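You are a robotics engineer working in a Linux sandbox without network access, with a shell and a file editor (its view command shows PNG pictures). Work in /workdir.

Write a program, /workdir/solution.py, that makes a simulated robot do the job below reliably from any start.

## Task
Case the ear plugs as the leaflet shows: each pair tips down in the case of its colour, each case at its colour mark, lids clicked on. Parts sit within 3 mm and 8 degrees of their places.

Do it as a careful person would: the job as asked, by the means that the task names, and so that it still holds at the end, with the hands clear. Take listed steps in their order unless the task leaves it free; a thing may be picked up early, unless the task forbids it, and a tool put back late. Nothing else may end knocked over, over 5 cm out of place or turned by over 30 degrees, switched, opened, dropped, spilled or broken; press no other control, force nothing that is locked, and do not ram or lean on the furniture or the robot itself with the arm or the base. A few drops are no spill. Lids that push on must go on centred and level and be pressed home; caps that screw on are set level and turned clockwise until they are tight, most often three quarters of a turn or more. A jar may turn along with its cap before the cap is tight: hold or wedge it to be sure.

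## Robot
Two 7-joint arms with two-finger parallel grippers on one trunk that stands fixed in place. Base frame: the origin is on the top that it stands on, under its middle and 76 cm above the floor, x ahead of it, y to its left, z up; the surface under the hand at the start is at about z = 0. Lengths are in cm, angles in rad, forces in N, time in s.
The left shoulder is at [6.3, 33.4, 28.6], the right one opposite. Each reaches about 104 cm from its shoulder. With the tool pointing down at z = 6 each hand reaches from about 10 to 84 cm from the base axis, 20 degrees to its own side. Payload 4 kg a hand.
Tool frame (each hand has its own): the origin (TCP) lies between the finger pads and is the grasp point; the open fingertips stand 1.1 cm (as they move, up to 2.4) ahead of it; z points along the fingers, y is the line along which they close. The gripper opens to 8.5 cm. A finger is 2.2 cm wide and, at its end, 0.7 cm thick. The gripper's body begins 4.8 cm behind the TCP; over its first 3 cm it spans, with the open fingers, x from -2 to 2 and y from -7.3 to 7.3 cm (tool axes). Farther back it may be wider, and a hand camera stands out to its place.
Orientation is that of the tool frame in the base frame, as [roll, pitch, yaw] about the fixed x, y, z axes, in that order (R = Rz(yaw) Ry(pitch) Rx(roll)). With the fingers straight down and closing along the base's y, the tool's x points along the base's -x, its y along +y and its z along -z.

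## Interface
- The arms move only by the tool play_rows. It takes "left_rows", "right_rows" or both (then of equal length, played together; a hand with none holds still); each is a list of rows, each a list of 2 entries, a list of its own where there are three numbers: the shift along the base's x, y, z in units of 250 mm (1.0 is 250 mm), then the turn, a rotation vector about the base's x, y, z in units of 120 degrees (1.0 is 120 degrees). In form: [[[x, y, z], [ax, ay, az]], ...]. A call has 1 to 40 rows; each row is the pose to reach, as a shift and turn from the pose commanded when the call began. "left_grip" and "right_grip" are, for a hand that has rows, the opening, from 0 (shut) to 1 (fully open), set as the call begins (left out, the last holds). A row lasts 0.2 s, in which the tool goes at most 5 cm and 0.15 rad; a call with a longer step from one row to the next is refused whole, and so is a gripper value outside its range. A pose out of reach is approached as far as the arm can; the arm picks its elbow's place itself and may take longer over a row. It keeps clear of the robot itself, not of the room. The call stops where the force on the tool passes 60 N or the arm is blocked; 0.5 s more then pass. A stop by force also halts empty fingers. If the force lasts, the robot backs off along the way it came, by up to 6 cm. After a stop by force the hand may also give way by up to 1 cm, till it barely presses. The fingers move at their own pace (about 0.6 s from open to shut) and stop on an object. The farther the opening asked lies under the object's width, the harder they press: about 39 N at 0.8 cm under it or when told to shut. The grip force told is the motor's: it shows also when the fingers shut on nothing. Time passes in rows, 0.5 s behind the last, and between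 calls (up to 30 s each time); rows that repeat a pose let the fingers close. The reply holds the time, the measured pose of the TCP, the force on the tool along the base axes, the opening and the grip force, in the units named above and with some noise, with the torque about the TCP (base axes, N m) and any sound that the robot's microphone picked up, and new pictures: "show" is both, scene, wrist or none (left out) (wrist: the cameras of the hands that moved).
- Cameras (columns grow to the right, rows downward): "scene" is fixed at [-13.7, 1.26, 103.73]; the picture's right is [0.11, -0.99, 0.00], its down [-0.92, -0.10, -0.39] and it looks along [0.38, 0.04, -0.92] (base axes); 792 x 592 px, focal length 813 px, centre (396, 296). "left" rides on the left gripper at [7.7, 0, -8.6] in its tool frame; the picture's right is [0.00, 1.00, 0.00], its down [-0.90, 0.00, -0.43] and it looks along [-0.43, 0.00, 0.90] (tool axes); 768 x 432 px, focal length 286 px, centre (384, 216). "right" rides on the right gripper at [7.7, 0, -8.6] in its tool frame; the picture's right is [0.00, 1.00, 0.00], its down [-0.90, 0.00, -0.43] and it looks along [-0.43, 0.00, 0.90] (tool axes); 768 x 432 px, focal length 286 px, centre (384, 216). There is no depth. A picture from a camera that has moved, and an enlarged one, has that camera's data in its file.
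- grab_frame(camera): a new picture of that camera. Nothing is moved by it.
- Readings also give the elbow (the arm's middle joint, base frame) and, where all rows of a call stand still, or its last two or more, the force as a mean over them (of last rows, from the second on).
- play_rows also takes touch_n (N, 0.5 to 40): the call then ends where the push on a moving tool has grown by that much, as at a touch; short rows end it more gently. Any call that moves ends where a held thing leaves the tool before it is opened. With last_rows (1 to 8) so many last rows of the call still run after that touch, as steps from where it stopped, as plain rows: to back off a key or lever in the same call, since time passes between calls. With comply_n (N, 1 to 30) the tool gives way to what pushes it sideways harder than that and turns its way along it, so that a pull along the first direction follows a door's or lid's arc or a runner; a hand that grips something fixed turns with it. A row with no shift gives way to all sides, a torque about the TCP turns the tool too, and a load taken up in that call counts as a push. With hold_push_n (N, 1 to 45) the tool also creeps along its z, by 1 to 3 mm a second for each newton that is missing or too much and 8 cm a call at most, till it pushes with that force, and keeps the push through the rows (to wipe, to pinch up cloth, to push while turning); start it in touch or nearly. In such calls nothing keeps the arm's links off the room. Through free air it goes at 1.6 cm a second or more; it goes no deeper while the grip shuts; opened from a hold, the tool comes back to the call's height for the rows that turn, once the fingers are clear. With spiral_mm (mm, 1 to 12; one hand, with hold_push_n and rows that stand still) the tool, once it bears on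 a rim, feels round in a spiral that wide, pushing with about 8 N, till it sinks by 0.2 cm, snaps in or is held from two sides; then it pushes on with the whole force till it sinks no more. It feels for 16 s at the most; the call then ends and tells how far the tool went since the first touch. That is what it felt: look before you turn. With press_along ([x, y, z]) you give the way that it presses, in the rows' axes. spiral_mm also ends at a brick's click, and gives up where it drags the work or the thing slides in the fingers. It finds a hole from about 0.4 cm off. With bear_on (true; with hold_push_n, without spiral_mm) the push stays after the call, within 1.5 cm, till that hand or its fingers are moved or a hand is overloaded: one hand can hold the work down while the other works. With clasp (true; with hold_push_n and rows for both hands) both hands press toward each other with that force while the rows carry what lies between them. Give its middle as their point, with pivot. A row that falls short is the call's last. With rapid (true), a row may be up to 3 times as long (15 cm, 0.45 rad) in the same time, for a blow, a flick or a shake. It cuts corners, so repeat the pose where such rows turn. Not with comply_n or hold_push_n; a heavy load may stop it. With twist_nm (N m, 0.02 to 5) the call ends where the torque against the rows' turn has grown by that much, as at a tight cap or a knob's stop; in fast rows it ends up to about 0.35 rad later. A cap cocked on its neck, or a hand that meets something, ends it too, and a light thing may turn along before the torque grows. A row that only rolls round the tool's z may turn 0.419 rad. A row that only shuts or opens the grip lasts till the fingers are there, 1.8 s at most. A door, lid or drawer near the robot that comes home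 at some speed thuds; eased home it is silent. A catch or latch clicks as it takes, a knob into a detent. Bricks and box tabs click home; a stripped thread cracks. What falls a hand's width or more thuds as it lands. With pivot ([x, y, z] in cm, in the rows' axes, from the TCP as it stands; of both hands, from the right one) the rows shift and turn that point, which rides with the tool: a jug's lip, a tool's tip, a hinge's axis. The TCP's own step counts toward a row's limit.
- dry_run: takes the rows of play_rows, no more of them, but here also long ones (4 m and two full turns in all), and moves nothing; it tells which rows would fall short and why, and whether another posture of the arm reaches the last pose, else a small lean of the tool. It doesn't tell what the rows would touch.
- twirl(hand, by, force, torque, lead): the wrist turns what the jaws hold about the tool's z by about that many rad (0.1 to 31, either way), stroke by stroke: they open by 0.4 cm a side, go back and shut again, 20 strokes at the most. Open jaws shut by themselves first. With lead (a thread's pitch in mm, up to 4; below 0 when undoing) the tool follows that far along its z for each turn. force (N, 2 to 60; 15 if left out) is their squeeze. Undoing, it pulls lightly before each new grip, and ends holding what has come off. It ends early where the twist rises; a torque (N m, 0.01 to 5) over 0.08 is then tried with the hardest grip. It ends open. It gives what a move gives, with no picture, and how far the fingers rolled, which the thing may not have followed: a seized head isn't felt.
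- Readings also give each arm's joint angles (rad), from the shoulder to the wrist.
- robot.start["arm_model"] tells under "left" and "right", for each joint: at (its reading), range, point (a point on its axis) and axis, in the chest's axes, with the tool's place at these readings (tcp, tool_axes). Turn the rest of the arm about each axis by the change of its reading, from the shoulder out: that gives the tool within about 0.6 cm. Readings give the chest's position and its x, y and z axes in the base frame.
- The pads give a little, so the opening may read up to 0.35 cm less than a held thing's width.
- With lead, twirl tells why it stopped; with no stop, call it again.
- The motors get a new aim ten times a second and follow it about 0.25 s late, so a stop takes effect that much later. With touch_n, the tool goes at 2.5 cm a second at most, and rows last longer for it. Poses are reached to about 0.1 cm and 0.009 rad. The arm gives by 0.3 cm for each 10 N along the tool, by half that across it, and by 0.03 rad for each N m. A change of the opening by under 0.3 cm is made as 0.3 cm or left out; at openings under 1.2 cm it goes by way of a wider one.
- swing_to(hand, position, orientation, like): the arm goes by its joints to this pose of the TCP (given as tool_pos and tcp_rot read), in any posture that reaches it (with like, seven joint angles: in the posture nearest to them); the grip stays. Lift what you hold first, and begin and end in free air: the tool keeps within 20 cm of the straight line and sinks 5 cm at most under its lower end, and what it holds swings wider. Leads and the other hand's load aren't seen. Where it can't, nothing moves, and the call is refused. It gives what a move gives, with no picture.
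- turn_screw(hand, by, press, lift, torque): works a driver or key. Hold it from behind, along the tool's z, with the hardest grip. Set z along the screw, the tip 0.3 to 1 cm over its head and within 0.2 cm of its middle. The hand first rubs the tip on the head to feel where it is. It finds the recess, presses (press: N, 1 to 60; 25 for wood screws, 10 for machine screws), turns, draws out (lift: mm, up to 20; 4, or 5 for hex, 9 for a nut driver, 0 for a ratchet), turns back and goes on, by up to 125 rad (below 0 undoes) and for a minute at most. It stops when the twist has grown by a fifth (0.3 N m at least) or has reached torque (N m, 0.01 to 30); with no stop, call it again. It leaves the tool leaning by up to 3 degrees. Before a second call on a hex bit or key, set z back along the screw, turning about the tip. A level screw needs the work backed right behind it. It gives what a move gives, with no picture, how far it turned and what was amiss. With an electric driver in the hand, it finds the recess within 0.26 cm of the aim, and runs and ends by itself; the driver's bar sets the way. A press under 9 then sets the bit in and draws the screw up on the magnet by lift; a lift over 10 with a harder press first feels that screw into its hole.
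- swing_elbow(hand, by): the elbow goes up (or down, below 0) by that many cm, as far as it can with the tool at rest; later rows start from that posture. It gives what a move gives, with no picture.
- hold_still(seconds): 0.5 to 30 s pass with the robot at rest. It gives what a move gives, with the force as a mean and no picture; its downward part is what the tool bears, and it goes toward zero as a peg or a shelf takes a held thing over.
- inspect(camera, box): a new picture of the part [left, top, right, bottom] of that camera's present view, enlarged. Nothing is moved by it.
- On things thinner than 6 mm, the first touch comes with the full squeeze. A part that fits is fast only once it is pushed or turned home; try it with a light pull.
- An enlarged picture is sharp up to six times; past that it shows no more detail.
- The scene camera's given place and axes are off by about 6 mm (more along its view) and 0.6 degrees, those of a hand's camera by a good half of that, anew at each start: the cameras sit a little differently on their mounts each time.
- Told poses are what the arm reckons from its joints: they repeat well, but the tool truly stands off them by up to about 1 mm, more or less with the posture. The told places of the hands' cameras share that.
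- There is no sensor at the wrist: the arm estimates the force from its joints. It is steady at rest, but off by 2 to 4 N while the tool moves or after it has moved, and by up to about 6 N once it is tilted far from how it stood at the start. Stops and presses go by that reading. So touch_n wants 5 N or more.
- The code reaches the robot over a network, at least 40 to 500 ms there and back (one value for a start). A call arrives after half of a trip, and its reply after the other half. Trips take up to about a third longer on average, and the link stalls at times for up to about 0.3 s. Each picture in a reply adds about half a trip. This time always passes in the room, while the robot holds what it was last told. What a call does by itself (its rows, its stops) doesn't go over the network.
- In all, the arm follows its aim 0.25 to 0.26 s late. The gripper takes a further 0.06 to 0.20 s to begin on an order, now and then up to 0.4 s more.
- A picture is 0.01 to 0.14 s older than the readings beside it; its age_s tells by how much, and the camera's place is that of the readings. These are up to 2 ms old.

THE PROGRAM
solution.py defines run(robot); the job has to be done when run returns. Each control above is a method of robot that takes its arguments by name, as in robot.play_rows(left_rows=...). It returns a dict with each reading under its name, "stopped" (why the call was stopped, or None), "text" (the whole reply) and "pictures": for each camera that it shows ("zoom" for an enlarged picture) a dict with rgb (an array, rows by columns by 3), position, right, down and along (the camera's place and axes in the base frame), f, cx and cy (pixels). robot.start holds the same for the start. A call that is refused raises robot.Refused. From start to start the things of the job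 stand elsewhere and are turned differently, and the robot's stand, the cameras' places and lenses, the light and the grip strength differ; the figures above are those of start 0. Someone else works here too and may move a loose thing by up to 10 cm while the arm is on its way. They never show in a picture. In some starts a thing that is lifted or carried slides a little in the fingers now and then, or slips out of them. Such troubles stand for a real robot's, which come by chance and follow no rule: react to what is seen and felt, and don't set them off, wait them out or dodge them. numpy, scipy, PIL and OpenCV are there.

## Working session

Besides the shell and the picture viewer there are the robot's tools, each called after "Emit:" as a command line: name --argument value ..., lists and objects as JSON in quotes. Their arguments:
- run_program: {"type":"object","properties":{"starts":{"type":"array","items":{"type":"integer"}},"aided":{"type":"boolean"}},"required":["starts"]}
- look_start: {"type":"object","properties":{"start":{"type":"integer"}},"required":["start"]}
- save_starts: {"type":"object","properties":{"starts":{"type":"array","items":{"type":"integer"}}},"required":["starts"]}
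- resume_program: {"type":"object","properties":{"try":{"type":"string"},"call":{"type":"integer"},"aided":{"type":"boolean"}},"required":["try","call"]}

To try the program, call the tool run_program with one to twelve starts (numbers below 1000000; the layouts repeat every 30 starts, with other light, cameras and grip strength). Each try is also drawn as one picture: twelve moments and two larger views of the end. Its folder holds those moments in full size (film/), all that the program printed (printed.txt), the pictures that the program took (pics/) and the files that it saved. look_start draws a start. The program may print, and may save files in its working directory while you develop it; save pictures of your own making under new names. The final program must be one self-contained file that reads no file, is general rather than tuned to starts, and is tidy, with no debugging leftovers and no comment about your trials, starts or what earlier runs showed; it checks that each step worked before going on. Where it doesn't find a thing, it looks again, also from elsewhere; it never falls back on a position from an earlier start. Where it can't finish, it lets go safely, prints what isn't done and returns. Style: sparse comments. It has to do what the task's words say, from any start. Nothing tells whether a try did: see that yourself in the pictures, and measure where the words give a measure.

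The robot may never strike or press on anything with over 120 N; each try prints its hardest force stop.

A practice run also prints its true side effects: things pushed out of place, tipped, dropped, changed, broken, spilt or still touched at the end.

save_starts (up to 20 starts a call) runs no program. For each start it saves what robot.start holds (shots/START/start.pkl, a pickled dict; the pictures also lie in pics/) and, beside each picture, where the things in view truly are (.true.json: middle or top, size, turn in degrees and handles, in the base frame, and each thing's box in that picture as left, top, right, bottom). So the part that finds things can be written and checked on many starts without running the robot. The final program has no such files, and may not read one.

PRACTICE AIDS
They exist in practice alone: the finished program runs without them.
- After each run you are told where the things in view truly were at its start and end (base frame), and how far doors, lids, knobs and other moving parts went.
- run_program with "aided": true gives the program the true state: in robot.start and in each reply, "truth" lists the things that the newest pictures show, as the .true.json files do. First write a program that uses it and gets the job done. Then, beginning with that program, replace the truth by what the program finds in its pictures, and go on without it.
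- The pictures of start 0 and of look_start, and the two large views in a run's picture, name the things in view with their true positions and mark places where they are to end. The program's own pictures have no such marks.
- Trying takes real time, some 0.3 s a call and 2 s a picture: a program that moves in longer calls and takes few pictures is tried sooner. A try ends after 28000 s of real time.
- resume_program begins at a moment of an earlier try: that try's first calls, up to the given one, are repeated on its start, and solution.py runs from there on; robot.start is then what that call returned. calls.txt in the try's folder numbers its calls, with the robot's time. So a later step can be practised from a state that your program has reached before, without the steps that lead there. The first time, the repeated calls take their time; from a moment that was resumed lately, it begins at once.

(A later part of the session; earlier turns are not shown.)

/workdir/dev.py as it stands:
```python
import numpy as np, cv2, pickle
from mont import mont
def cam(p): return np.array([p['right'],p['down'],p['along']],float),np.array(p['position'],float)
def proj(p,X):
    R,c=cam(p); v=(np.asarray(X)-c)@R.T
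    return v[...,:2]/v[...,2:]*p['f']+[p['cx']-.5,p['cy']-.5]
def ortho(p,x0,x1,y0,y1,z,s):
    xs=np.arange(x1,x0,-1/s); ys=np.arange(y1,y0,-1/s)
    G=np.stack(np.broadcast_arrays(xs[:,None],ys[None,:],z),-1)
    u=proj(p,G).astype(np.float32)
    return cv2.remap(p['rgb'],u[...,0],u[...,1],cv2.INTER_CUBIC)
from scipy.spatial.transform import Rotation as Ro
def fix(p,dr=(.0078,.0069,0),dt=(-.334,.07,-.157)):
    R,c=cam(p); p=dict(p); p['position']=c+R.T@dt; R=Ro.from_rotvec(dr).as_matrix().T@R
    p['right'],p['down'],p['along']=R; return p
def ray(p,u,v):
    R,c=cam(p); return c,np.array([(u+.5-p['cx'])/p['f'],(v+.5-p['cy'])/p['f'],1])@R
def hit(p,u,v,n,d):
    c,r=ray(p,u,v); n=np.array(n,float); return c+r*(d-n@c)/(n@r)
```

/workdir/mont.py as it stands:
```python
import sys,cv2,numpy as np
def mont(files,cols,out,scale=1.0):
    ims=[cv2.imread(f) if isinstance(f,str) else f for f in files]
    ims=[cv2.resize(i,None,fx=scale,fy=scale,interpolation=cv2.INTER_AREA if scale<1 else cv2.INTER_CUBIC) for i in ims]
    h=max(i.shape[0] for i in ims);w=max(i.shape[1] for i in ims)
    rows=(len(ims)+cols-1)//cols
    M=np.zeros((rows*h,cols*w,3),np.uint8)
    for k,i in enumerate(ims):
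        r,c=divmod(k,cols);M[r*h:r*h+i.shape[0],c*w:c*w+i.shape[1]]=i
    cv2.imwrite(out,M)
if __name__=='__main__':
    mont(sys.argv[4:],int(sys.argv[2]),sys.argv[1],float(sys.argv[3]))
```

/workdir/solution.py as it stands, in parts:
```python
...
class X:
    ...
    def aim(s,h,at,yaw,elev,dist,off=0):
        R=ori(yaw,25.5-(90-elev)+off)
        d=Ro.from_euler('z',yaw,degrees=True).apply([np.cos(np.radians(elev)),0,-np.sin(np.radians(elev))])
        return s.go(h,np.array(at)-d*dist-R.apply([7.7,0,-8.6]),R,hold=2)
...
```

View /workdir/v/a.png

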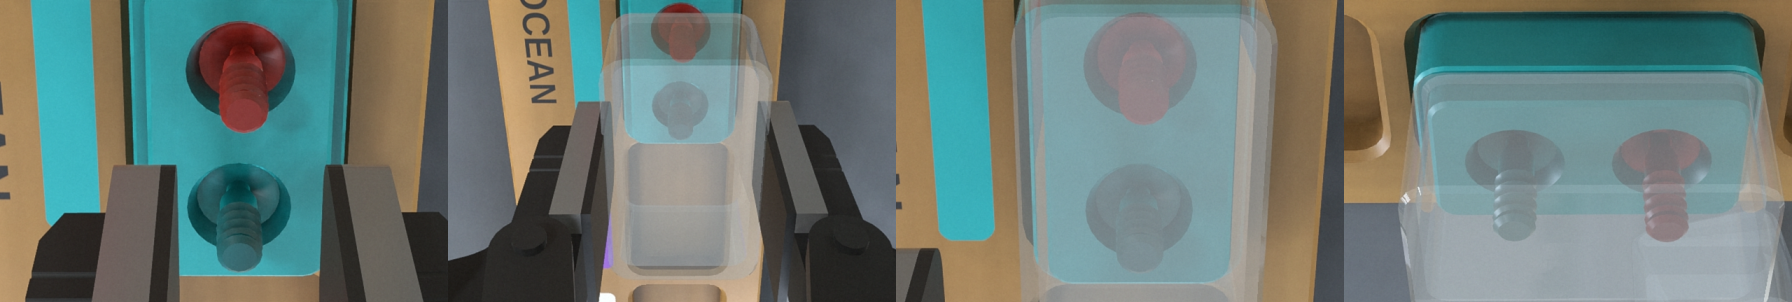

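```bash
cd /workdir
python3 - <<'E'
from dev import *
np.set_printoptions(precision=1,suppress=True)
p=pickle.load(open('shots/13/start.pkl','rb'))['pictures']['scene']
b=hit(p,557,415,[0,0,1],0);print('tripod',b,'top',hit(p,561,236,[0,1,0],b[1]))
for u,v in[(520,405),(530,440),(600,425)]: print(hit(p,u,v,[0,0,1],0))
p=pickle.load(open('shots/3/start.pkl','rb'))['pictures']['scene']
print('tripod',hit(p,738,118,[0,0,1],3),'mouse',hit(p,567,132,[0,0,1],2),'laptop',hit(p,515,88,[0,0,1],2),hit(p,655,80,[0,0,1],8),'ears',hit(p,140,545,[0,0,1],2),'mast tip',hit(p,583,403,[0,0,1],12),hit(p,615,500,[0,0,1],3))
im=cv2.imread('runs/008_start0/film/11_91s.png');print(im.shape)
a=cv2.imread('shots/13/pics/000_scene.png')[30:450,220:792]
b=cv2.imread('shots/3/pics/000_scene.png')[0:210,0:600]
b=np.vstack([b[:,300:586],cv2.imread('shots/3/pics/000_scene.png')[80:290,0:286]])
mont([a,b],2,'v/a.png',1.5)
E
```

```text
tripod [ 29.5 -59.4   0. ] top [ 27.8 -59.4  39.5]
[ 25.  -51.6   0. ]
[ 17.6 -67.1   0. ]
[ 34.8 -67.2   0. ]
tripod [ 32.2 -68.9   3. ] mouse [ 48.8 -45.5   2. ] laptop [ 63.3 -48.2   2. ] [ 44.1 -60.3   8. ] ears [29.2 43.   2. ] mast tip [ 7.7  0.4 12. ] [0.2 1.4 3. ]
(400, 640, 3)
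```

View /workdir/v/a.png

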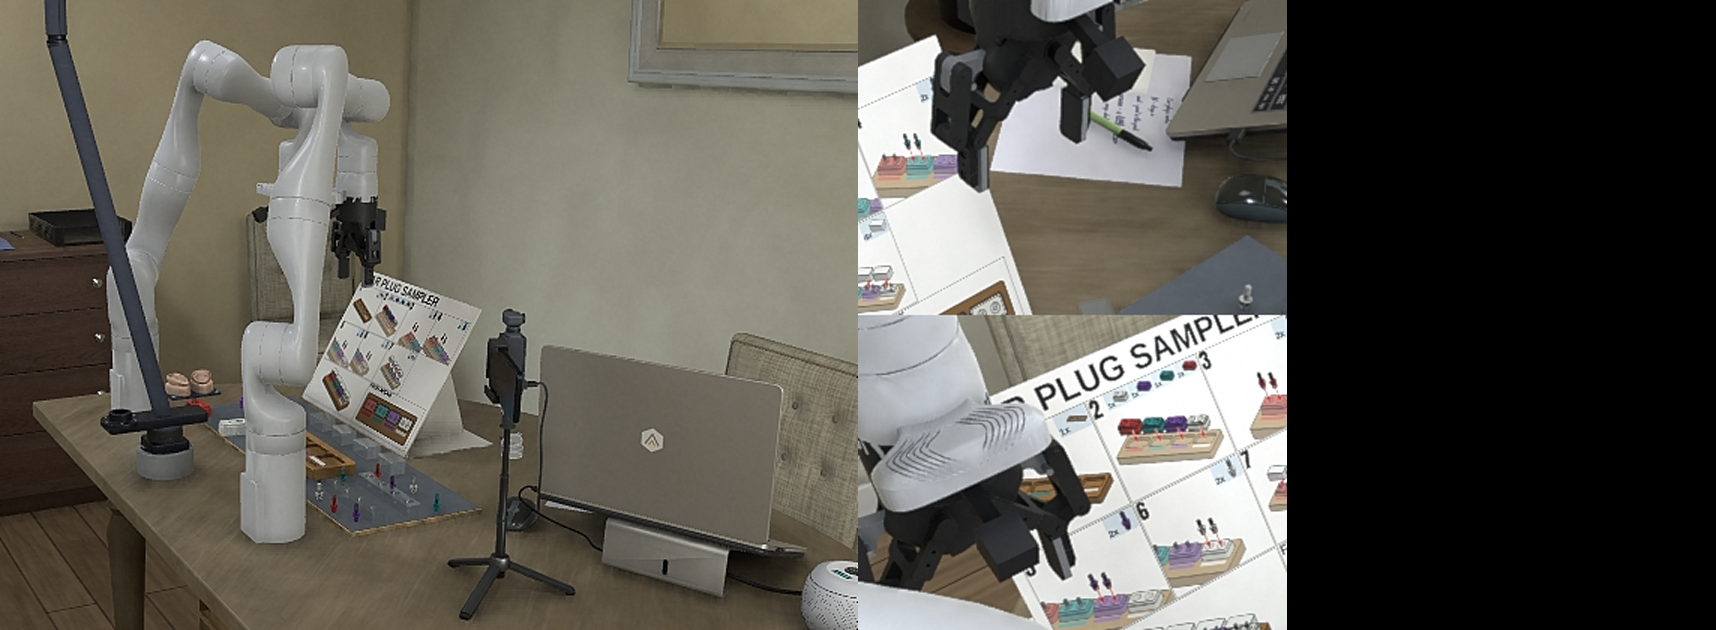

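```bash
cd /workdir
mkdir -p src; cat > src/a_geom.py <<'E'
"""Cases the ear plugs: cases into the stand, pairs of plugs into the cases, lids clicked on.

Lengths are in cm, angles in rad. Poses are 4 x 4 matrices in the base frame.
"""
import itertools
from dataclasses import dataclass, field

import cv2
import numpy as np
from scipy import ndimage
from scipy.optimize import least_squares
from scipy.spatial.transform import Rotation

X, Y, Z = np.eye(3)
DOWN = np.diag([-1.0, 1.0, -1.0])
rad = np.radians


class Failed(Exception):
    """A step didn't work; it may be tried again."""


# ---------------------------------------------------------------- geometry

def turn(vector):
    return cv2.Rodrigues(np.asarray(vector, float))[0]


def rotvec(R):
    return Rotation.from_matrix(R).as_rotvec()


def pose(p=(0, 0, 0), R=np.eye(3)):
    T = np.eye(4)
    T[:3, :3], T[:3, 3] = R, p
    return T


def shifted(T, by):
    return pose(T[:3, 3] + by, T[:3, :3])


def inv(T):
    return pose(-T[:3, :3].T @ T[:3, 3], T[:3, :3].T)


def apply(T, points):
    return np.asarray(points) @ T[:3, :3].T + T[:3, 3]


def norm(v):
    return np.linalg.norm(v, axis=-1)


def unit(v):
    return v / (norm(v)[..., None] + 1e-12)


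def swing(a, b):
    """Rotation vector of the least turn that takes direction a to direction b."""
    axis = np.cross(a, b)
    if norm(axis) < 1e-9:
        return np.zeros(3) if a @ b > 0 else np.pi * unit(np.cross(a, (0.6, 0.8, 0.01)))
    return unit(axis) * np.arctan2(norm(axis), a @ b)


def angle(a, b):
    return np.arctan2(norm(np.cross(a, b)), a @ b)


def tool_axes(heading, lean=0.0, side=0.0):
    """Heading 0 has the camera toward the robot; a positive lean raises the camera's side."""
    return turn(Z * heading) @ DOWN @ turn(Y * lean) @ turn(X * side)

E
cat > src/b_arm.py <<'E'

# ---------------------------------------------------------------- arms

FULL_OPENING = 8.5
CAMERA_AT = np.array([7.7, 0.0, -8.6])
CAMERA_AXES = np.array([[0.0, 1.0, 0.0], [-0.903, 0.0, -0.43], [-0.43, 0.0, 0.903]])


def fingertip(opening):
    """How far the fingertips stand ahead of the TCP."""
    return np.sqrt(5.75 ** 2 - (opening / 2 - 0.55) ** 2) - 3.3


class Arm:
    def __init__(self, robot, name):
        self.robot, self.name = robot, name
        self.side = 1 if name == "left" else -1
        model = robot.start["arm_model"][name]
        self.shoulder = np.add(model["point"][1], robot.start["chest position"])
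        self.mount = np.eye(4)
        self.calibrated = False
        self.parked = False
        self.read(robot.start)
        self.aim = self.pose.copy()

    def read(self, reply):
        self.reply = reply
        R = Rotation.from_euler("xyz", reply[self.name + "_tcp_rot"]).as_matrix()
        self.pose = pose(reply[self.name + "_tool_pos"], R)
        self.force = np.array(reply[self.name + "_contact_force"])
        self.opening = reply[self.name + "_grip_width"]
        self.roll = reply[self.name + "_joint angles"][6]

    def bearing(self, p):
        return np.arctan2(p[1] - self.shoulder[1], p[0] - self.shoulder[0])

    def split(self, T, roll=0.0):
        """Position, heading and lean of a pose. The heading is wound as the last joint allows."""
        lean = swing(-Z, T[:3, 2])
        flat = turn(-lean) @ T[:3, :3] @ DOWN
        heading = np.arctan2(flat[1, 0], flat[0, 0])
        middle = self.bearing(T[:3, 3] - 25 * T[:3, 2]) - np.pi - self.side * roll
        heading += 2 * np.pi * np.round((middle - heading) / (2 * np.pi))
        return np.r_[T[:3, 3], heading, lean]

    def wrist_roll(self, T):
        """About how far from the middle of its range the last joint stands at this pose."""
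        return abs(self.split(T)[3] + np.pi - self.bearing(T[:3, 3] - 25 * T[:3, 2]))

    def path(self, poses, step=4.0, turn_step=0.12):
        """Poses, a row apart, from the present aim through the given ones."""
        rows, a = [], self.split(self.aim, self.roll)
        for T in poses:
            b = self.split(T)
            d = b - a
            if norm(d[4:]) < 0.5 and abs(abs(d[3]) - 2 * np.pi) < 0.3:
                d[3] -= np.sign(d[3]) * 2 * np.pi
            n = int(np.ceil(max(norm(d[:3]) / step, (abs(d[3]) + norm(d[4:])) / turn_step, 1)))
            for k in range(1, n + 1):
                q = a + d * k / n
                rows.append(pose(q[:3], turn(q[4:]) @ tool_axes(q[3])))
            a = a + d
        return rows

    def rows(self, poses):
        return [[((T[:3, 3] - self.aim[:3, 3]) / 25).tolist(),
                 (rotvec(T[:3, :3] @ self.aim[:3, :3].T) / rad(120)).tolist()] for T in poses]

    def play(self, poses, opening=None, **options):
        if opening is not None:
            options[self.name + "_grip"] = float(np.clip(opening / FULL_OPENING, 0, 1))
        self.read(self.robot.play_rows(**{self.name + "_rows": self.rows(poses)}, **options))
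        stopped = bool(self.reply["stopped"])
        self.aim = self.pose.copy() if stopped else poses[-1]
        return not stopped

    def move(self, *poses, step=4.0, opening=None, settle=1, **options):
        """Goes through the poses; false if the arm was stopped on the way."""
        rows = self.path(poses, step)
        rows += rows[-1:] * settle
        while rows:
            n = 1
            while n < min(len(rows), 40) and norm(self.rows([rows[n]])[0][1] * np.array(rad(120))) < 2.9:
                n += 1
            if not self.play(rows[:n], opening, **options):
                return False
            rows, opening = rows[n:], None
        return True

    def grip(self, opening):
        self.play([self.aim], opening)

    def park(self):
        """Swings the hand high up and out to its own side, out of the other arm's way."""
        if self.parked:
            return
        here = self.aim[:3, 3]
        start, end = self.bearing(here), self.side * np.pi / 2
        poses = [shifted(self.aim, Z * max(0, 30 - here[2]))]
        for a in np.linspace(start, end, 6):
            p = self.shoulder + 31 * np.array([np.cos(a), np.sin(a), 0])
            poses.append(pose((p[0], p[1], 51), tool_axes(a - np.pi * 0.75)))
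        self.move(*poses, settle=0)
        self.parked = True

    def unpark(self, toward):
        if not self.parked:
            return
        poses = []
        for a in np.linspace(self.side * np.pi / 2, self.bearing(toward), 6)[1:]:
            p = self.shoulder + 31 * np.array([np.cos(a), np.sin(a), 0])
            poses.append(pose((p[0], p[1], 51), tool_axes(a - np.pi * 0.75)))
        self.move(*poses, settle=0)
        self.parked = False

E
cat > src/x_collect.py <<'E'
import pickle
def run(robot):
    L,Rr=Arm(robot,'left'),Arm(robot,'right')
    log=[]; out=open('out.txt','w')
    def pr(*a): print(*a,file=out,flush=True)
    seen={}
    def pic(arm,name,box=None):
        r=robot.grab_frame(camera=arm.name) if box is None else robot.inspect(camera=arm.name,box=box)
        p=dict(list(r['pictures'].values())[0]); p.update(name=name,hand=arm.name,tool=arm.pose.copy(),opening=arm.opening,truth=r.get('truth'),box=box)
        log.append(p); return p
    def go(arm,*T,**k):
        ok=arm.move(*T,**k); e=inv(T[-1])@arm.pose
        extra=[l[:150] for l in arm.reply['text'].split('\n') if not l.startswith(('left','right','chest','time','truth'))]
        if not ok or extra or norm(e[:3,3])>.25 or norm(rotvec(e[:3,:3]))>.03: pr('!!',arm.name,T[-1][:3,3].round(1),arm.pose[:3,3],arm.reply[arm.name+'_joint angles'],extra)
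    def P(x,y,z,h,l=0,s=0): return pose((x,y,z),tool_axes(rad(h),rad(l),rad(s)))
    def things(name):
        out=[]
        for p in log[::-1]:
            for t in p['truth'] or []:
                if t['name']==name and not any(norm(np.subtract(o['centre'],t['centre']))<.8 for o in out): out.append(t)
        return out
    def test(arm,t,kind):
        c=np.array(t['centre']); h=t['yaw'] if kind!='plug' else 90
        if kind!='plug': h=min((h+k*180 for k in range(-3,3)),key=lambda a:abs(a+(100 if kind=='case' else 0)))
        z=c[2]+(2.15 if kind=='case' else 1.9 if kind=='lid' else 3.04); w=2 if kind=='plug' else 4.6
        go(arm,P(27,np.clip(c[1],-15,15),13,h),P(c[0],c[1],13,h),P(c[0],c[1],z+4,h),opening=w)
        def rel(tag):
            p=pic(arm,kind+tag,[256,190,512,334])
            ts=[u for u in p['truth'] if u['name']==t['name']]
            if not ts: pr('   ',tag,'none',arm.opening); return None
            u=min(ts,key=lambda u:norm(apply(inv(arm.pose),u['centre'])-[0,0,2.5]))
            pr('   ',kind,tag,apply(inv(arm.pose),u['centre']).round(1),u['tilt'],u['yaw'],'w',arm.opening,arm.reply[arm.name+'_grasp_force'],u['centre']); return u
        u=rel('hover')
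        if u is None or norm(np.subtract(u['centre'],c))>.3: pr('MOVED',c); return
        go(arm,P(c[0],c[1],z,h),step=1.5); arm.grip(0)
        go(arm,P(c[0],c[1],z+5,h),step=2); rel('lift')
        go(arm,P(c[0],c[1],z+7,h),P(27,0,z+7,h-20)); rel('carry')
        go(arm,P(c[0],c[1],z+7,h),P(c[0],c[1],z+2,h)); rel('back')
        go(arm,P(c[0],c[1],z+.05,h),step=.5,touch_n=10); arm.grip(w); go(arm,P(c[0],c[1],13,h),P(27,np.clip(c[1],-15,15),13,h))
    L.park()
    go(Rr,P(27,0,30,-90))
    for k,T in enumerate([P(27,-10,21,-90,10),P(27,5,21,-90,10),P(27,19,21,-90,10),P(27,33,21,-90,10),P(28,0,15,0,0),P(24,0,15,-180,10)]):
        go(Rr,T); pic(Rr,f'sv{k}')
    cs=[t for t in things('sample case') if t['tilt']==0 and t['centre'][0]>22 and t['centre'][1]<33]
    for t in cs[:2]: test(Rr,t,'case')
    Rr.grip(8.5); Rr.park(); L.unpark([27,0,0]); go(L,P(27,5,30,90))
    for k,T in enumerate([P(27,5,21,90,10),P(27,-10,21,90,10),P(27,-24,21,90,10),P(27,-38,21,90,10),P(28,0,15,0,0),P(24,0,15,-180,10)]):
        go(L,T); pic(L,f'sv{k}')
    ps=[t for t in things('sample ear plug') if t['tilt']==0 and t['centre'][0]>22]
    ps=[t for t in ps if sum(norm(np.subtract(t['centre'],u['centre']))<3.5 for u in things('sample ear plug'))==1]
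    for t in ps[:3]: test(L,t,'plug')
    ls=[t for t in things('sample case lid') if t['tilt']==0]
    for t in sorted(ls,key=lambda t:t['centre'][0])[:2]: test(L,t,'lid')
    for p in log: p['png']=cv2.imencode('.png',p.pop('rgb'))[1]
    pickle.dump(log,open('log.pkl','wb'))
E
cat src/a_geom.py src/b_arm.py src/x_collect.py > solution.py
```

```text
(no output)
```

Emit:
run_program --starts '[14,17]' --aided true

```text
start 14: the program ran to its end; ended at 199 s after 127 calls; force stops 0; side effects: none; picture: runs/009_start14/film.png
truly, at the start (base frame, cm): sample case middle [21.9, 30.3, 2.1], turned -150.0 degrees; sample ear plug middle [22.1, -28.7, 2.4], turned -57.0 degrees; sample ear plug middle [35.2, -16.5, 2.4], turned -14.0 degrees; sample case middle [34.9, 21.7, 2.1], turned -12.0 degrees; sample ear plug middle [21.8, -16.8, 2.4], turned -78.0 degrees; sample ear plug middle [30.1, -36.6, 0.6], turned 4.0 degrees; sample case middle [32.8, 31.6, 2.1], turned 165.0 degrees; sample ear plug middle [19.9, -33.9, 1.5], turned -31.0 degrees; sample ear plug middle [32.7, -23.2, 2.6], turned -90.0 degrees; sample case middle [19.8, 21.2, 1.9], turned -170.0 degrees; sample ear plug middle [22.6, -19.8, 1.5], turned -94.0 degrees; sample ear plug middle [29.0, -27.4, 2.4], turned -47.0 degrees; sample case lid middle [40.3, 13.2, 2.1], turned -86.0 degrees; sample case lid middle [40.3, 4.4, 2.1], turned -96.0 degrees; sample case lid middle [40.3, -4.4, 2.1], turned -87.0 degrees; sample case lid middle [41.7, -14.4, 2.1], turned 136.0 degrees
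truly, at the end (base frame, cm): sample case middle [21.9, 30.3, 2.1], turned -150.0 degrees; sample ear plug middle [22.1, -28.7, 2.4], turned -57.0 degrees; sample ear plug middle [35.2, -16.5, 2.4], turned -14.0 degrees; sample case middle [34.9, 21.7, 2.1], turned -12.0 degrees; sample ear plug middle [21.8, -16.8, 2.4], turned -78.0 degrees; sample ear plug middle [30.1, -36.6, 0.6], turned 4.0 degrees; sample case middle [32.9, 31.6, 2.1], turned 165.0 degrees; sample ear plug middle [19.9, -33.9, 1.5], turned -31.0 degrees; sample ear plug middle [32.7, -23.2, 2.6], turned -90.0 degrees; sample case middle [19.8, 21.2, 1.9], turned -170.0 degrees; sample ear plug middle [22.6, -19.8, 1.5], turned -94.0 degrees; sample ear plug middle [29.0, -27.4, 2.4], turned -47.0 degrees; sample case lid middle [40.3, 13.3, 2.1], turned -86.0 degrees; sample case lid middle [40.3, 4.4, 2.1], turned -96.0 degrees; sample case lid middle [40.3, -4.4, 2.1], turned -87.0 degrees; sample case lid middle [41.7, -14.4, 2.1], turned 136.0 degrees

start 17: the program ran to its end; ended at 169 s after 100 calls; force stops 0; side effects: none; picture: runs/009_start17/film.png
truly, at the start (base frame, cm): sample case middle [16.2, 35.2, 2.1], turned -140.0 degrees; sample ear plug middle [21.3, -22.4, 2.6], turned -90.0 degrees; sample ear plug middle [25.7, -11.9, 2.4], turned -81.0 degrees; sample case middle [30.3, 25.8, 2.1], turned -1.0 degrees; sample ear plug middle [28.4, -31.3, 1.5], turned -118.0 degrees; sample case middle [25.2, 37.0, 2.1], turned -25.0 degrees; sample ear plug middle [14.0, -30.2, 0.6], turned 118.0 degrees; sample ear plug middle [27.7, -18.2, 2.6], turned -90.0 degrees; sample case middle [19.7, 26.4, 2.1], turned 21.0 degrees; sample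 ear plug middle [17.1, -15.9, 2.4], turned -36.0 degrees; sample ear plug middle [24.1, -22.2, 2.4], turned -116.0 degrees; sample case lid middle [33.5, 19.9, 2.1], turned -180.0 degrees; sample case lid middle [33.9, 6.4, 2.1], turned -48.0 degrees; sample case lid middle [32.9, -2.0, 2.1], turned -174.0 degrees; sample case lid middle [40.0, -10.3, 1.9], turned 53.0 degrees; sampler leaflet middle [51.0, 18.5, 13.3], turned -90.0 degrees
truly, at the end (base frame, cm): sample case middle [16.2, 35.2, 2.1], turned -140.0 degrees; sample ear plug middle [21.3, -22.4, 2.6], turned -90.0 degrees; sample ear plug middle [25.7, -12.0, 2.4], turned -79.0 degrees; sample case middle [30.3, 25.8, 2.1], turned -1.0 degrees; sample ear plug middle [21.3, -14.0, 2.6], turned -90.0 degrees; sample ear plug middle [28.4, -31.3, 1.5], turned -118.0 degrees; sample case middle [25.2, 37.0, 2.1], turned -25.0 degrees; sample ear plug middle [14.0, -30.2, 0.6], turned 118.0 degrees; sample ear plug middle [27.7, -18.2, 2.6], turned -90.0 degrees; sample case middle [19.7, 26.4, 2.1], turned 21.0 degrees; sample ear plug middle [17.1, -15.9, 2.4], turned -36.0 degrees; sample ear plug middle [24.1, -22.2, 2.4], turned -116.0 degrees; sample case lid middle [35.0, 14.3, 2.1], turned 174.0 degrees; sample case lid middle [33.9, 6.4, 2.1], turned -48.0 degrees; sample case lid middle [32.9, -2.0, 2.1], turned -174.0 degrees; sample case lid middle [40.0, -10.3, 1.9], turned 53.0 degrees
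```

```bash
cd /workdir; cut -c1-250 runs/009_start14/out.txt | grep -v "hover\|back"; echo; cut -c1-250 runs/009_start17/out.txt | grep -v "hover\|back"; cat >> dev.py <<'E'
def load(f):
    L=pickle.load(open(f,'rb'))
    for p in L:
        if 'png' in p: p['rgb']=cv2.imdecode(p.pop('png'),1)
    return L
E
python3 - <<'E'
from dev import *
L=load('runs/009_start17/log.pkl')
mont([p['rgb'][...,::-1] for p in L if p['name'].startswith('sv')],3,'v/a.png',.7)
E
```

```text
    case lift [0.  0.  2.2] 0 -12.0 w 3.19 29.9 [34.9, 21.7, 7.1]
    case carry [0.  0.  2.2] 0 -32.0 w 3.19 30.1 [27.0, 0.0, 9.1]
    case lift [-0.1 -0.   2.2] 0 165.0 w 3.19 29.3 [32.8, 31.6, 7.0]
    case carry [0.  0.1 2.2] 0 145.0 w 3.19 29.6 [27.0, 0.0, 9.1]
    plug lift [ 0.1 -0.   3. ] 1 -57.0 w 0.53 27.0 [22.1, -28.8, 7.4]
    plug carry [ 0. -0.  3.] 1 -77.0 w 0.53 27.0 [27.0, 0.0, 9.4]
    plug lift [-0.  0.  3.] 0 -14.0 w 0.53 27.8 [35.2, -16.5, 7.4]
    plug carry [0. 0. 3.] 0 -34.0 w 0.53 27.4 [27.0, 0.0, 9.4]
    plug lift [0.  0.1 3. ] 1 -90.0 w 0.53 27.1 [32.7, -23.2, 7.6]
    plug carry [-0. -0.  3.] 0 -110.0 w 0.53 27.0 [27.0, 0.0, 9.6]
    lid lift [0.  0.  1.9] 0 -86.0 w 3.19 30.3 [40.3, 13.2, 7.1]
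    lid carry [-0.  -0.   1.9] 0 -106.0 w 3.19 29.8 [26.9, 0.0, 9.1]
    lid lift [-0.  -0.   1.9] 0 -96.0 w 3.19 29.6 [40.3, 4.4, 7.1]
    lid carry [-0.1 -0.   1.8] 0 -116.0 w 3.19 29.6 [27.0, 0.0, 9.2]

!! right [27.  0. 30.] [2.698e+01 3.000e-02 3.004e+01] [1.218, 0.211, 0.269, 1.646, -0.058, 1.292, 0.634] ['head pan, tilt: [0.101, 1.133]']
!! right [ 27. -10.  21.] [27.   -9.98 21.07] [1.009, 0.049, 0.328, 2.176, -0.206, 0.817, 1.023] ['head pan, tilt: [0.101, 1.133]']
!! right [27.  5. 21.] [26.96  5.11 20.98] [1.204, 0.305, 0.264, 1.855, -0.232, 0.862, 0.754] ['head pan, tilt: [0.101, 1.133]']
!! right [27. 19. 21.] [26.93 19.01 20.94] [1.304, 0.565, 0.257, 1.435, -0.251, 1.014, 0.593] ['head pan, tilt: [0.101, 1.133]']
!! right [27. 33. 21.] [27.01 33.08 20.99] [1.316, 0.902, 0.234, 0.778, -0.253, 1.318, 0.429] ['head pan, tilt: [0.101, 1.133]']
!! right [28.  0. 15.] [ 2.796e+01 -2.000e-02  1.499e+01] [0.892, 0.408, -0.117, 1.909, 0.065, 0.826, 2.1] ['head pan, tilt: [0.101, 1.133]']
!! right [24.  0. 15.] [ 2.403e+01 -1.000e-02  1.500e+01] [1.806, 0.401, 0.799, 2.075, -0.209, 0.7, -0.902] ['head pan, tilt: [0.101, 1.133]']
!! right [30.3 25.8  8.2] [30.33 25.81  8.25] [1.41, 1.023, 0.574, 1.025, -0.517, 1.225, -0.915] ['head pan, tilt: [0.101, 1.133]']
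!! right [30.3 25.8  4.2] [30.29 25.77  4.24] [1.407, 1.07, 0.552, 1.056, -0.531, 1.147, -0.901] ['head pan, tilt: [0.101, 1.133]']
!! right [30.3 25.8  9.2] [30.28 25.79  9.27] [1.415, 1.012, 0.588, 1.018, -0.52, 1.246, -0.913] ['head pan, tilt: [0.101, 1.133]']
    case lift [ 0.  -0.   2.2] 0 -1.0 w 3.18 28.3 [30.3, 25.8, 7.1]
!! right [27.   0.  11.2] [2.698e+01 2.000e-02 1.127e+01] [1.531, 0.545, 0.745, 1.993, -0.51, 0.801, -0.86] ['head pan, tilt: [0.101, 1.133]']
    case carry [0.  0.  2.2] 0 -21.0 w 3.18 28.8 [27.0, 0.0, 9.1]
!! right [30.3 25.8  6.2] [30.32 25.86  6.18] [1.408, 1.045, 0.559, 1.044, -0.518, 1.18, -0.906] ['head pan, tilt: [0.101, 1.133]']
!! right [30.3 25.8  4.3] [30.25 25.78  4.31] [1.417, 1.072, 0.574, 1.059, -0.552, 1.15, -0.887] ['head pan, tilt: [0.101, 1.133]']
!! right [27. 15. 13.] [26.94 15.05 13.04] [1.518, 0.731, 0.623, 1.504, -0.464, 1.056, -0.801] ['head pan, tilt: [0.101, 1.133]']
!! left [27.  5. 30.] [27.04  5.04 29.99] [0.552, 0.141, -0.428, 1.744, 0.063, 1.269, 0.574] ['head pan, tilt: [0.101, 1.133]']
!! left [27.  5. 21.] [26.95  4.95 21.  ] [0.452, 0.155, -0.417, 2.07, -0.07, 0.794, 0.756] ['head pan, tilt: [0.101, 1.133]']
!! left [ 27. -10.  21.] [26.95 -9.98 21.05] [0.805, 0.417, -0.358, 1.707, 0.087, 0.883, 0.396] ['head pan, tilt: [0.101, 1.133]']
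!! left [ 27. -24.  21.] [ 26.94 -23.96  20.96] [1.019, 0.691, -0.314, 1.229, 0.162, 1.084, 0.257] ['head pan, tilt: [0.101, 1.133]']
!! left [ 27. -38.  21.] [ 26.98 -37.86  20.97] [1.222, 1.117, -0.262, 0.333, 0.192, 1.534, 0.262] ['head pan, tilt: [0.101, 1.133]']
!! left [28.  0. 15.] [28.02  0.08 14.99] [0.473, 0.506, -0.709, 1.901, 0.422, 0.883, 1.749] ['head pan, tilt: [0.101, 1.133]']
!! left [24.  0. 15.] [24.01  0.04 14.98] [1.337, 0.332, 0.176, 2.056, 0.157, 0.698, -1.29] ['head pan, tilt: [0.101, 1.133]']
!! left [ 25.7 -11.9   9.4] [ 25.68 -11.84   9.4 ] [0.958, 0.693, -0.314, 1.648, 0.272, 0.845, 0.183] ['head pan, tilt: [0.101, 1.133]']
!! left [ 25.7 -11.9   5.4] [ 25.69 -11.85   5.41] [0.974, 0.757, -0.29, 1.677, 0.3, 0.75, 0.161] ['head pan, tilt: [0.101, 1.133]']
!! left [ 25.7 -11.9  10.4] [ 25.71 -11.85  10.47] [0.953, 0.677, -0.323, 1.635, 0.267, 0.873, 0.188] ['head pan, tilt: [0.101, 1.133]']
    plug lift [0.  0.  3.1] 0 -80.0 w 0.53 26.4 [25.7, -11.9, 7.4]
!! left [27.   0.  12.4] [26.98 -0.05 12.38] [0.668, 0.492, -0.459, 1.95, 0.307, 0.768, 0.618] ['head pan, tilt: [0.101, 1.133]']
    plug carry [ 0. -0.  3.] 0 -100.0 w 0.53 26.1 [27.0, -0.1, 9.4]
!! left [ 25.7 -11.9   7.4] [ 25.69 -11.97   7.42] [0.962, 0.728, -0.311, 1.656, 0.291, 0.803, 0.168] ['head pan, tilt: [0.101, 1.133]']
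!! left [ 25.7 -11.9   5.5] [ 25.73 -11.91   5.48] [0.969, 0.759, -0.298, 1.672, 0.305, 0.756, 0.159] ['head pan, tilt: [0.101, 1.133]']
!! left [ 27.  -11.9  13. ] [ 27.01 -11.95  13.03] [0.918, 0.653, -0.344, 1.585, 0.258, 0.949, 0.223] ['head pan, tilt: [0.101, 1.133]']
!! left [ 28.4 -31.3   8.5] [ 28.43 -31.37   8.47] [1.15, 1.133, -0.291, 0.702, 0.276, 1.335, 0.229] ['head pan, tilt: [0.101, 1.133]']
!! left [ 28.4 -31.3   4.5] [ 28.42 -31.31   4.49] [1.148, 1.171, -0.284, 0.745, 0.279, 1.253, 0.22] ['head pan, tilt: [0.101, 1.133]']
!! left [ 28.4 -31.3   9.5] [ 28.4  -31.36   9.53] [1.152, 1.122, -0.29, 0.689, 0.271, 1.356, 0.232] ['head pan, tilt: [0.101, 1.133]']
    plug lift [-0.1  0.   3. ] 1 -118.0 w 0.53 26.5 [28.4, -31.3, 6.5]
!! left [27.   0.  11.5] [26.98  0.05 11.54] [0.679, 0.504, -0.447, 1.963, 0.319, 0.74, 0.606] ['head pan, tilt: [0.101, 1.133]']
    plug carry [ 0. -0.  3.] 0 -138.0 w 0.53 26.1 [27.0, 0.0, 8.5]
!! left [ 28.4 -31.3   6.5] [ 28.46 -31.33   6.58] [1.143, 1.147, -0.29, 0.731, 0.271, 1.286, 0.227] ['head pan, tilt: [0.101, 1.133]']
!! left [ 28.4 -31.3   4.6] [ 28.42 -31.27   4.59] [1.143, 1.168, -0.286, 0.75, 0.272, 1.25, 0.223] ['head pan, tilt: [0.101, 1.133]']
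!! left [ 27. -15.  13.] [ 27.01 -14.96  13.  ] [0.962, 0.703, -0.328, 1.48, 0.248, 0.997, 0.216] ['head pan, tilt: [0.101, 1.133]']
!! left [ 27.7 -18.2   9.6] [ 27.7  -18.23   9.6 ] [0.998, 0.812, -0.311, 1.381, 0.267, 0.99, 0.206] ['head pan, tilt: [0.101, 1.133]']
!! left [ 27.7 -18.2   5.6] [ 27.69 -18.26   5.66] [1.005, 0.869, -0.295, 1.408, 0.283, 0.904, 0.192] ['head pan, tilt: [0.101, 1.133]']
!! left [ 27.7 -18.2  10.6] [ 27.72 -18.22  10.68] [0.995, 0.798, -0.314, 1.37, 0.262, 1.014, 0.211] ['head pan, tilt: [0.101, 1.133]']
    plug lift [-0.   0.   3.1] 1 -90.0 w 0.53 25.8 [27.7, -18.2, 7.6]
!! left [27.   0.  12.6] [26.99 -0.   12.61] [0.668, 0.487, -0.457, 1.948, 0.302, 0.773, 0.618] ['head pan, tilt: [0.101, 1.133]']
    plug carry [-0.1  0.   3. ] 1 -110.0 w 0.53 26.2 [27.0, 0.1, 9.6]
!! left [ 27.7 -18.2   7.6] [ 27.73 -18.2    7.59] [0.995, 0.841, -0.311, 1.4, 0.283, 0.942, 0.197] ['head pan, tilt: [0.101, 1.133]']
!! left [ 27.7 -18.2   5.7] [ 27.72 -18.24   5.64] [1.0, 0.869, -0.302, 1.412, 0.291, 0.902, 0.19] ['head pan, tilt: [0.101, 1.133]']
!! left [ 27. -15.  13.] [ 26.97 -15.05  13.05] [0.956, 0.705, -0.339, 1.48, 0.257, 0.998, 0.215] ['head pan, tilt: [0.101, 1.133]']
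!! left [32.9 -2.   8. ] [32.88 -2.02  7.95] [0.473, 0.728, -0.674, 1.822, 0.606, 0.81, 1.58] ['head pan, tilt: [0.101, 1.133]']
!! left [32.9 -2.   4. ] [32.88 -2.05  3.95] [0.513, 0.794, -0.613, 1.85, 0.672, 0.716, 1.525] ['head pan, tilt: [0.101, 1.133]']
!! left [32.9 -2.   9. ] [32.93 -2.01  8.99] [0.461, 0.71, -0.691, 1.813, 0.593, 0.834, 1.59] ['head pan, tilt: [0.101, 1.133]']
    lid lift [0.  0.  1.9] 0 -174.0 w 3.18 29.2 [32.9, -2.0, 7.1]
!! left [27.  0. 11.] [26.97 -0.05 11.02] [0.438, 0.628, -0.824, 1.958, 0.63, 0.831, 1.773] ['head pan, tilt: [0.101, 1.133]']
    lid carry [-0.   0.1  1.9] 0 166.0 w 3.18 28.9 [27.0, 0.0, 9.1]
!! left [32.9 -2.   6. ] [32.91 -1.96  5.94] [0.489, 0.761, -0.651, 1.838, 0.646, 0.764, 1.55] ['head pan, tilt: [0.101, 1.133]']
!! left [32.9 -2.   4. ] [32.86 -2.03  4.04] [0.508, 0.794, -0.62, 1.85, 0.677, 0.719, 1.524] ['head pan, tilt: [0.101, 1.133]']
!! left [27. -2. 13.] [26.99 -2.   12.96] [0.503, 0.593, -0.764, 1.881, 0.525, 0.878, 1.51] ['head pan, tilt: [0.101, 1.133]']
!! left [33.5 19.9  8. ] [33.53 19.92  7.96] [-0.105, 0.531, -0.73, 2.26, 0.672, 0.578, 2.0] ['head pan, tilt: [0.101, 1.133]']
MOVED [33.5 19.9  2.1]
```

View /workdir/v/a.png

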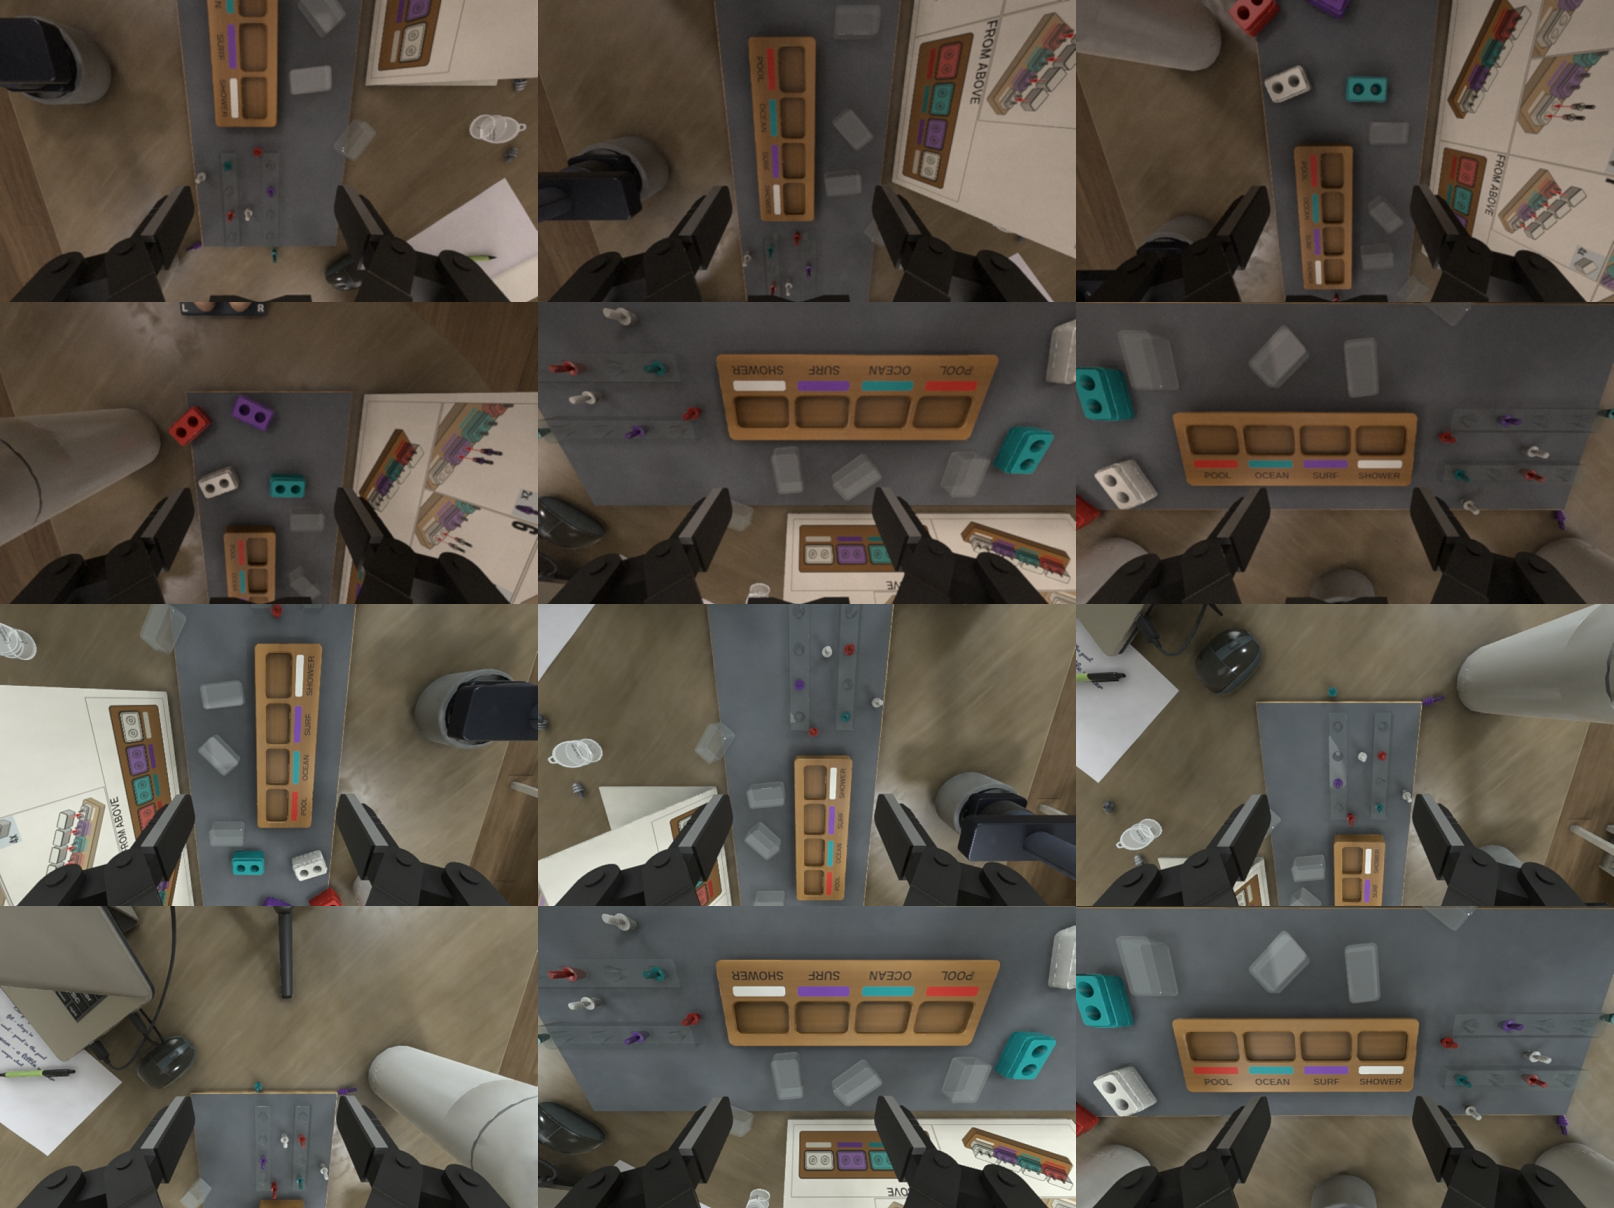

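```bash
cd /workdir; sed -i "s/'time','truth'))/'time','truth','head'))/" src/x_collect.py; cat src/a_geom.py src/b_arm.py src/x_collect.py > solution.py
```

```text
(no output)
```

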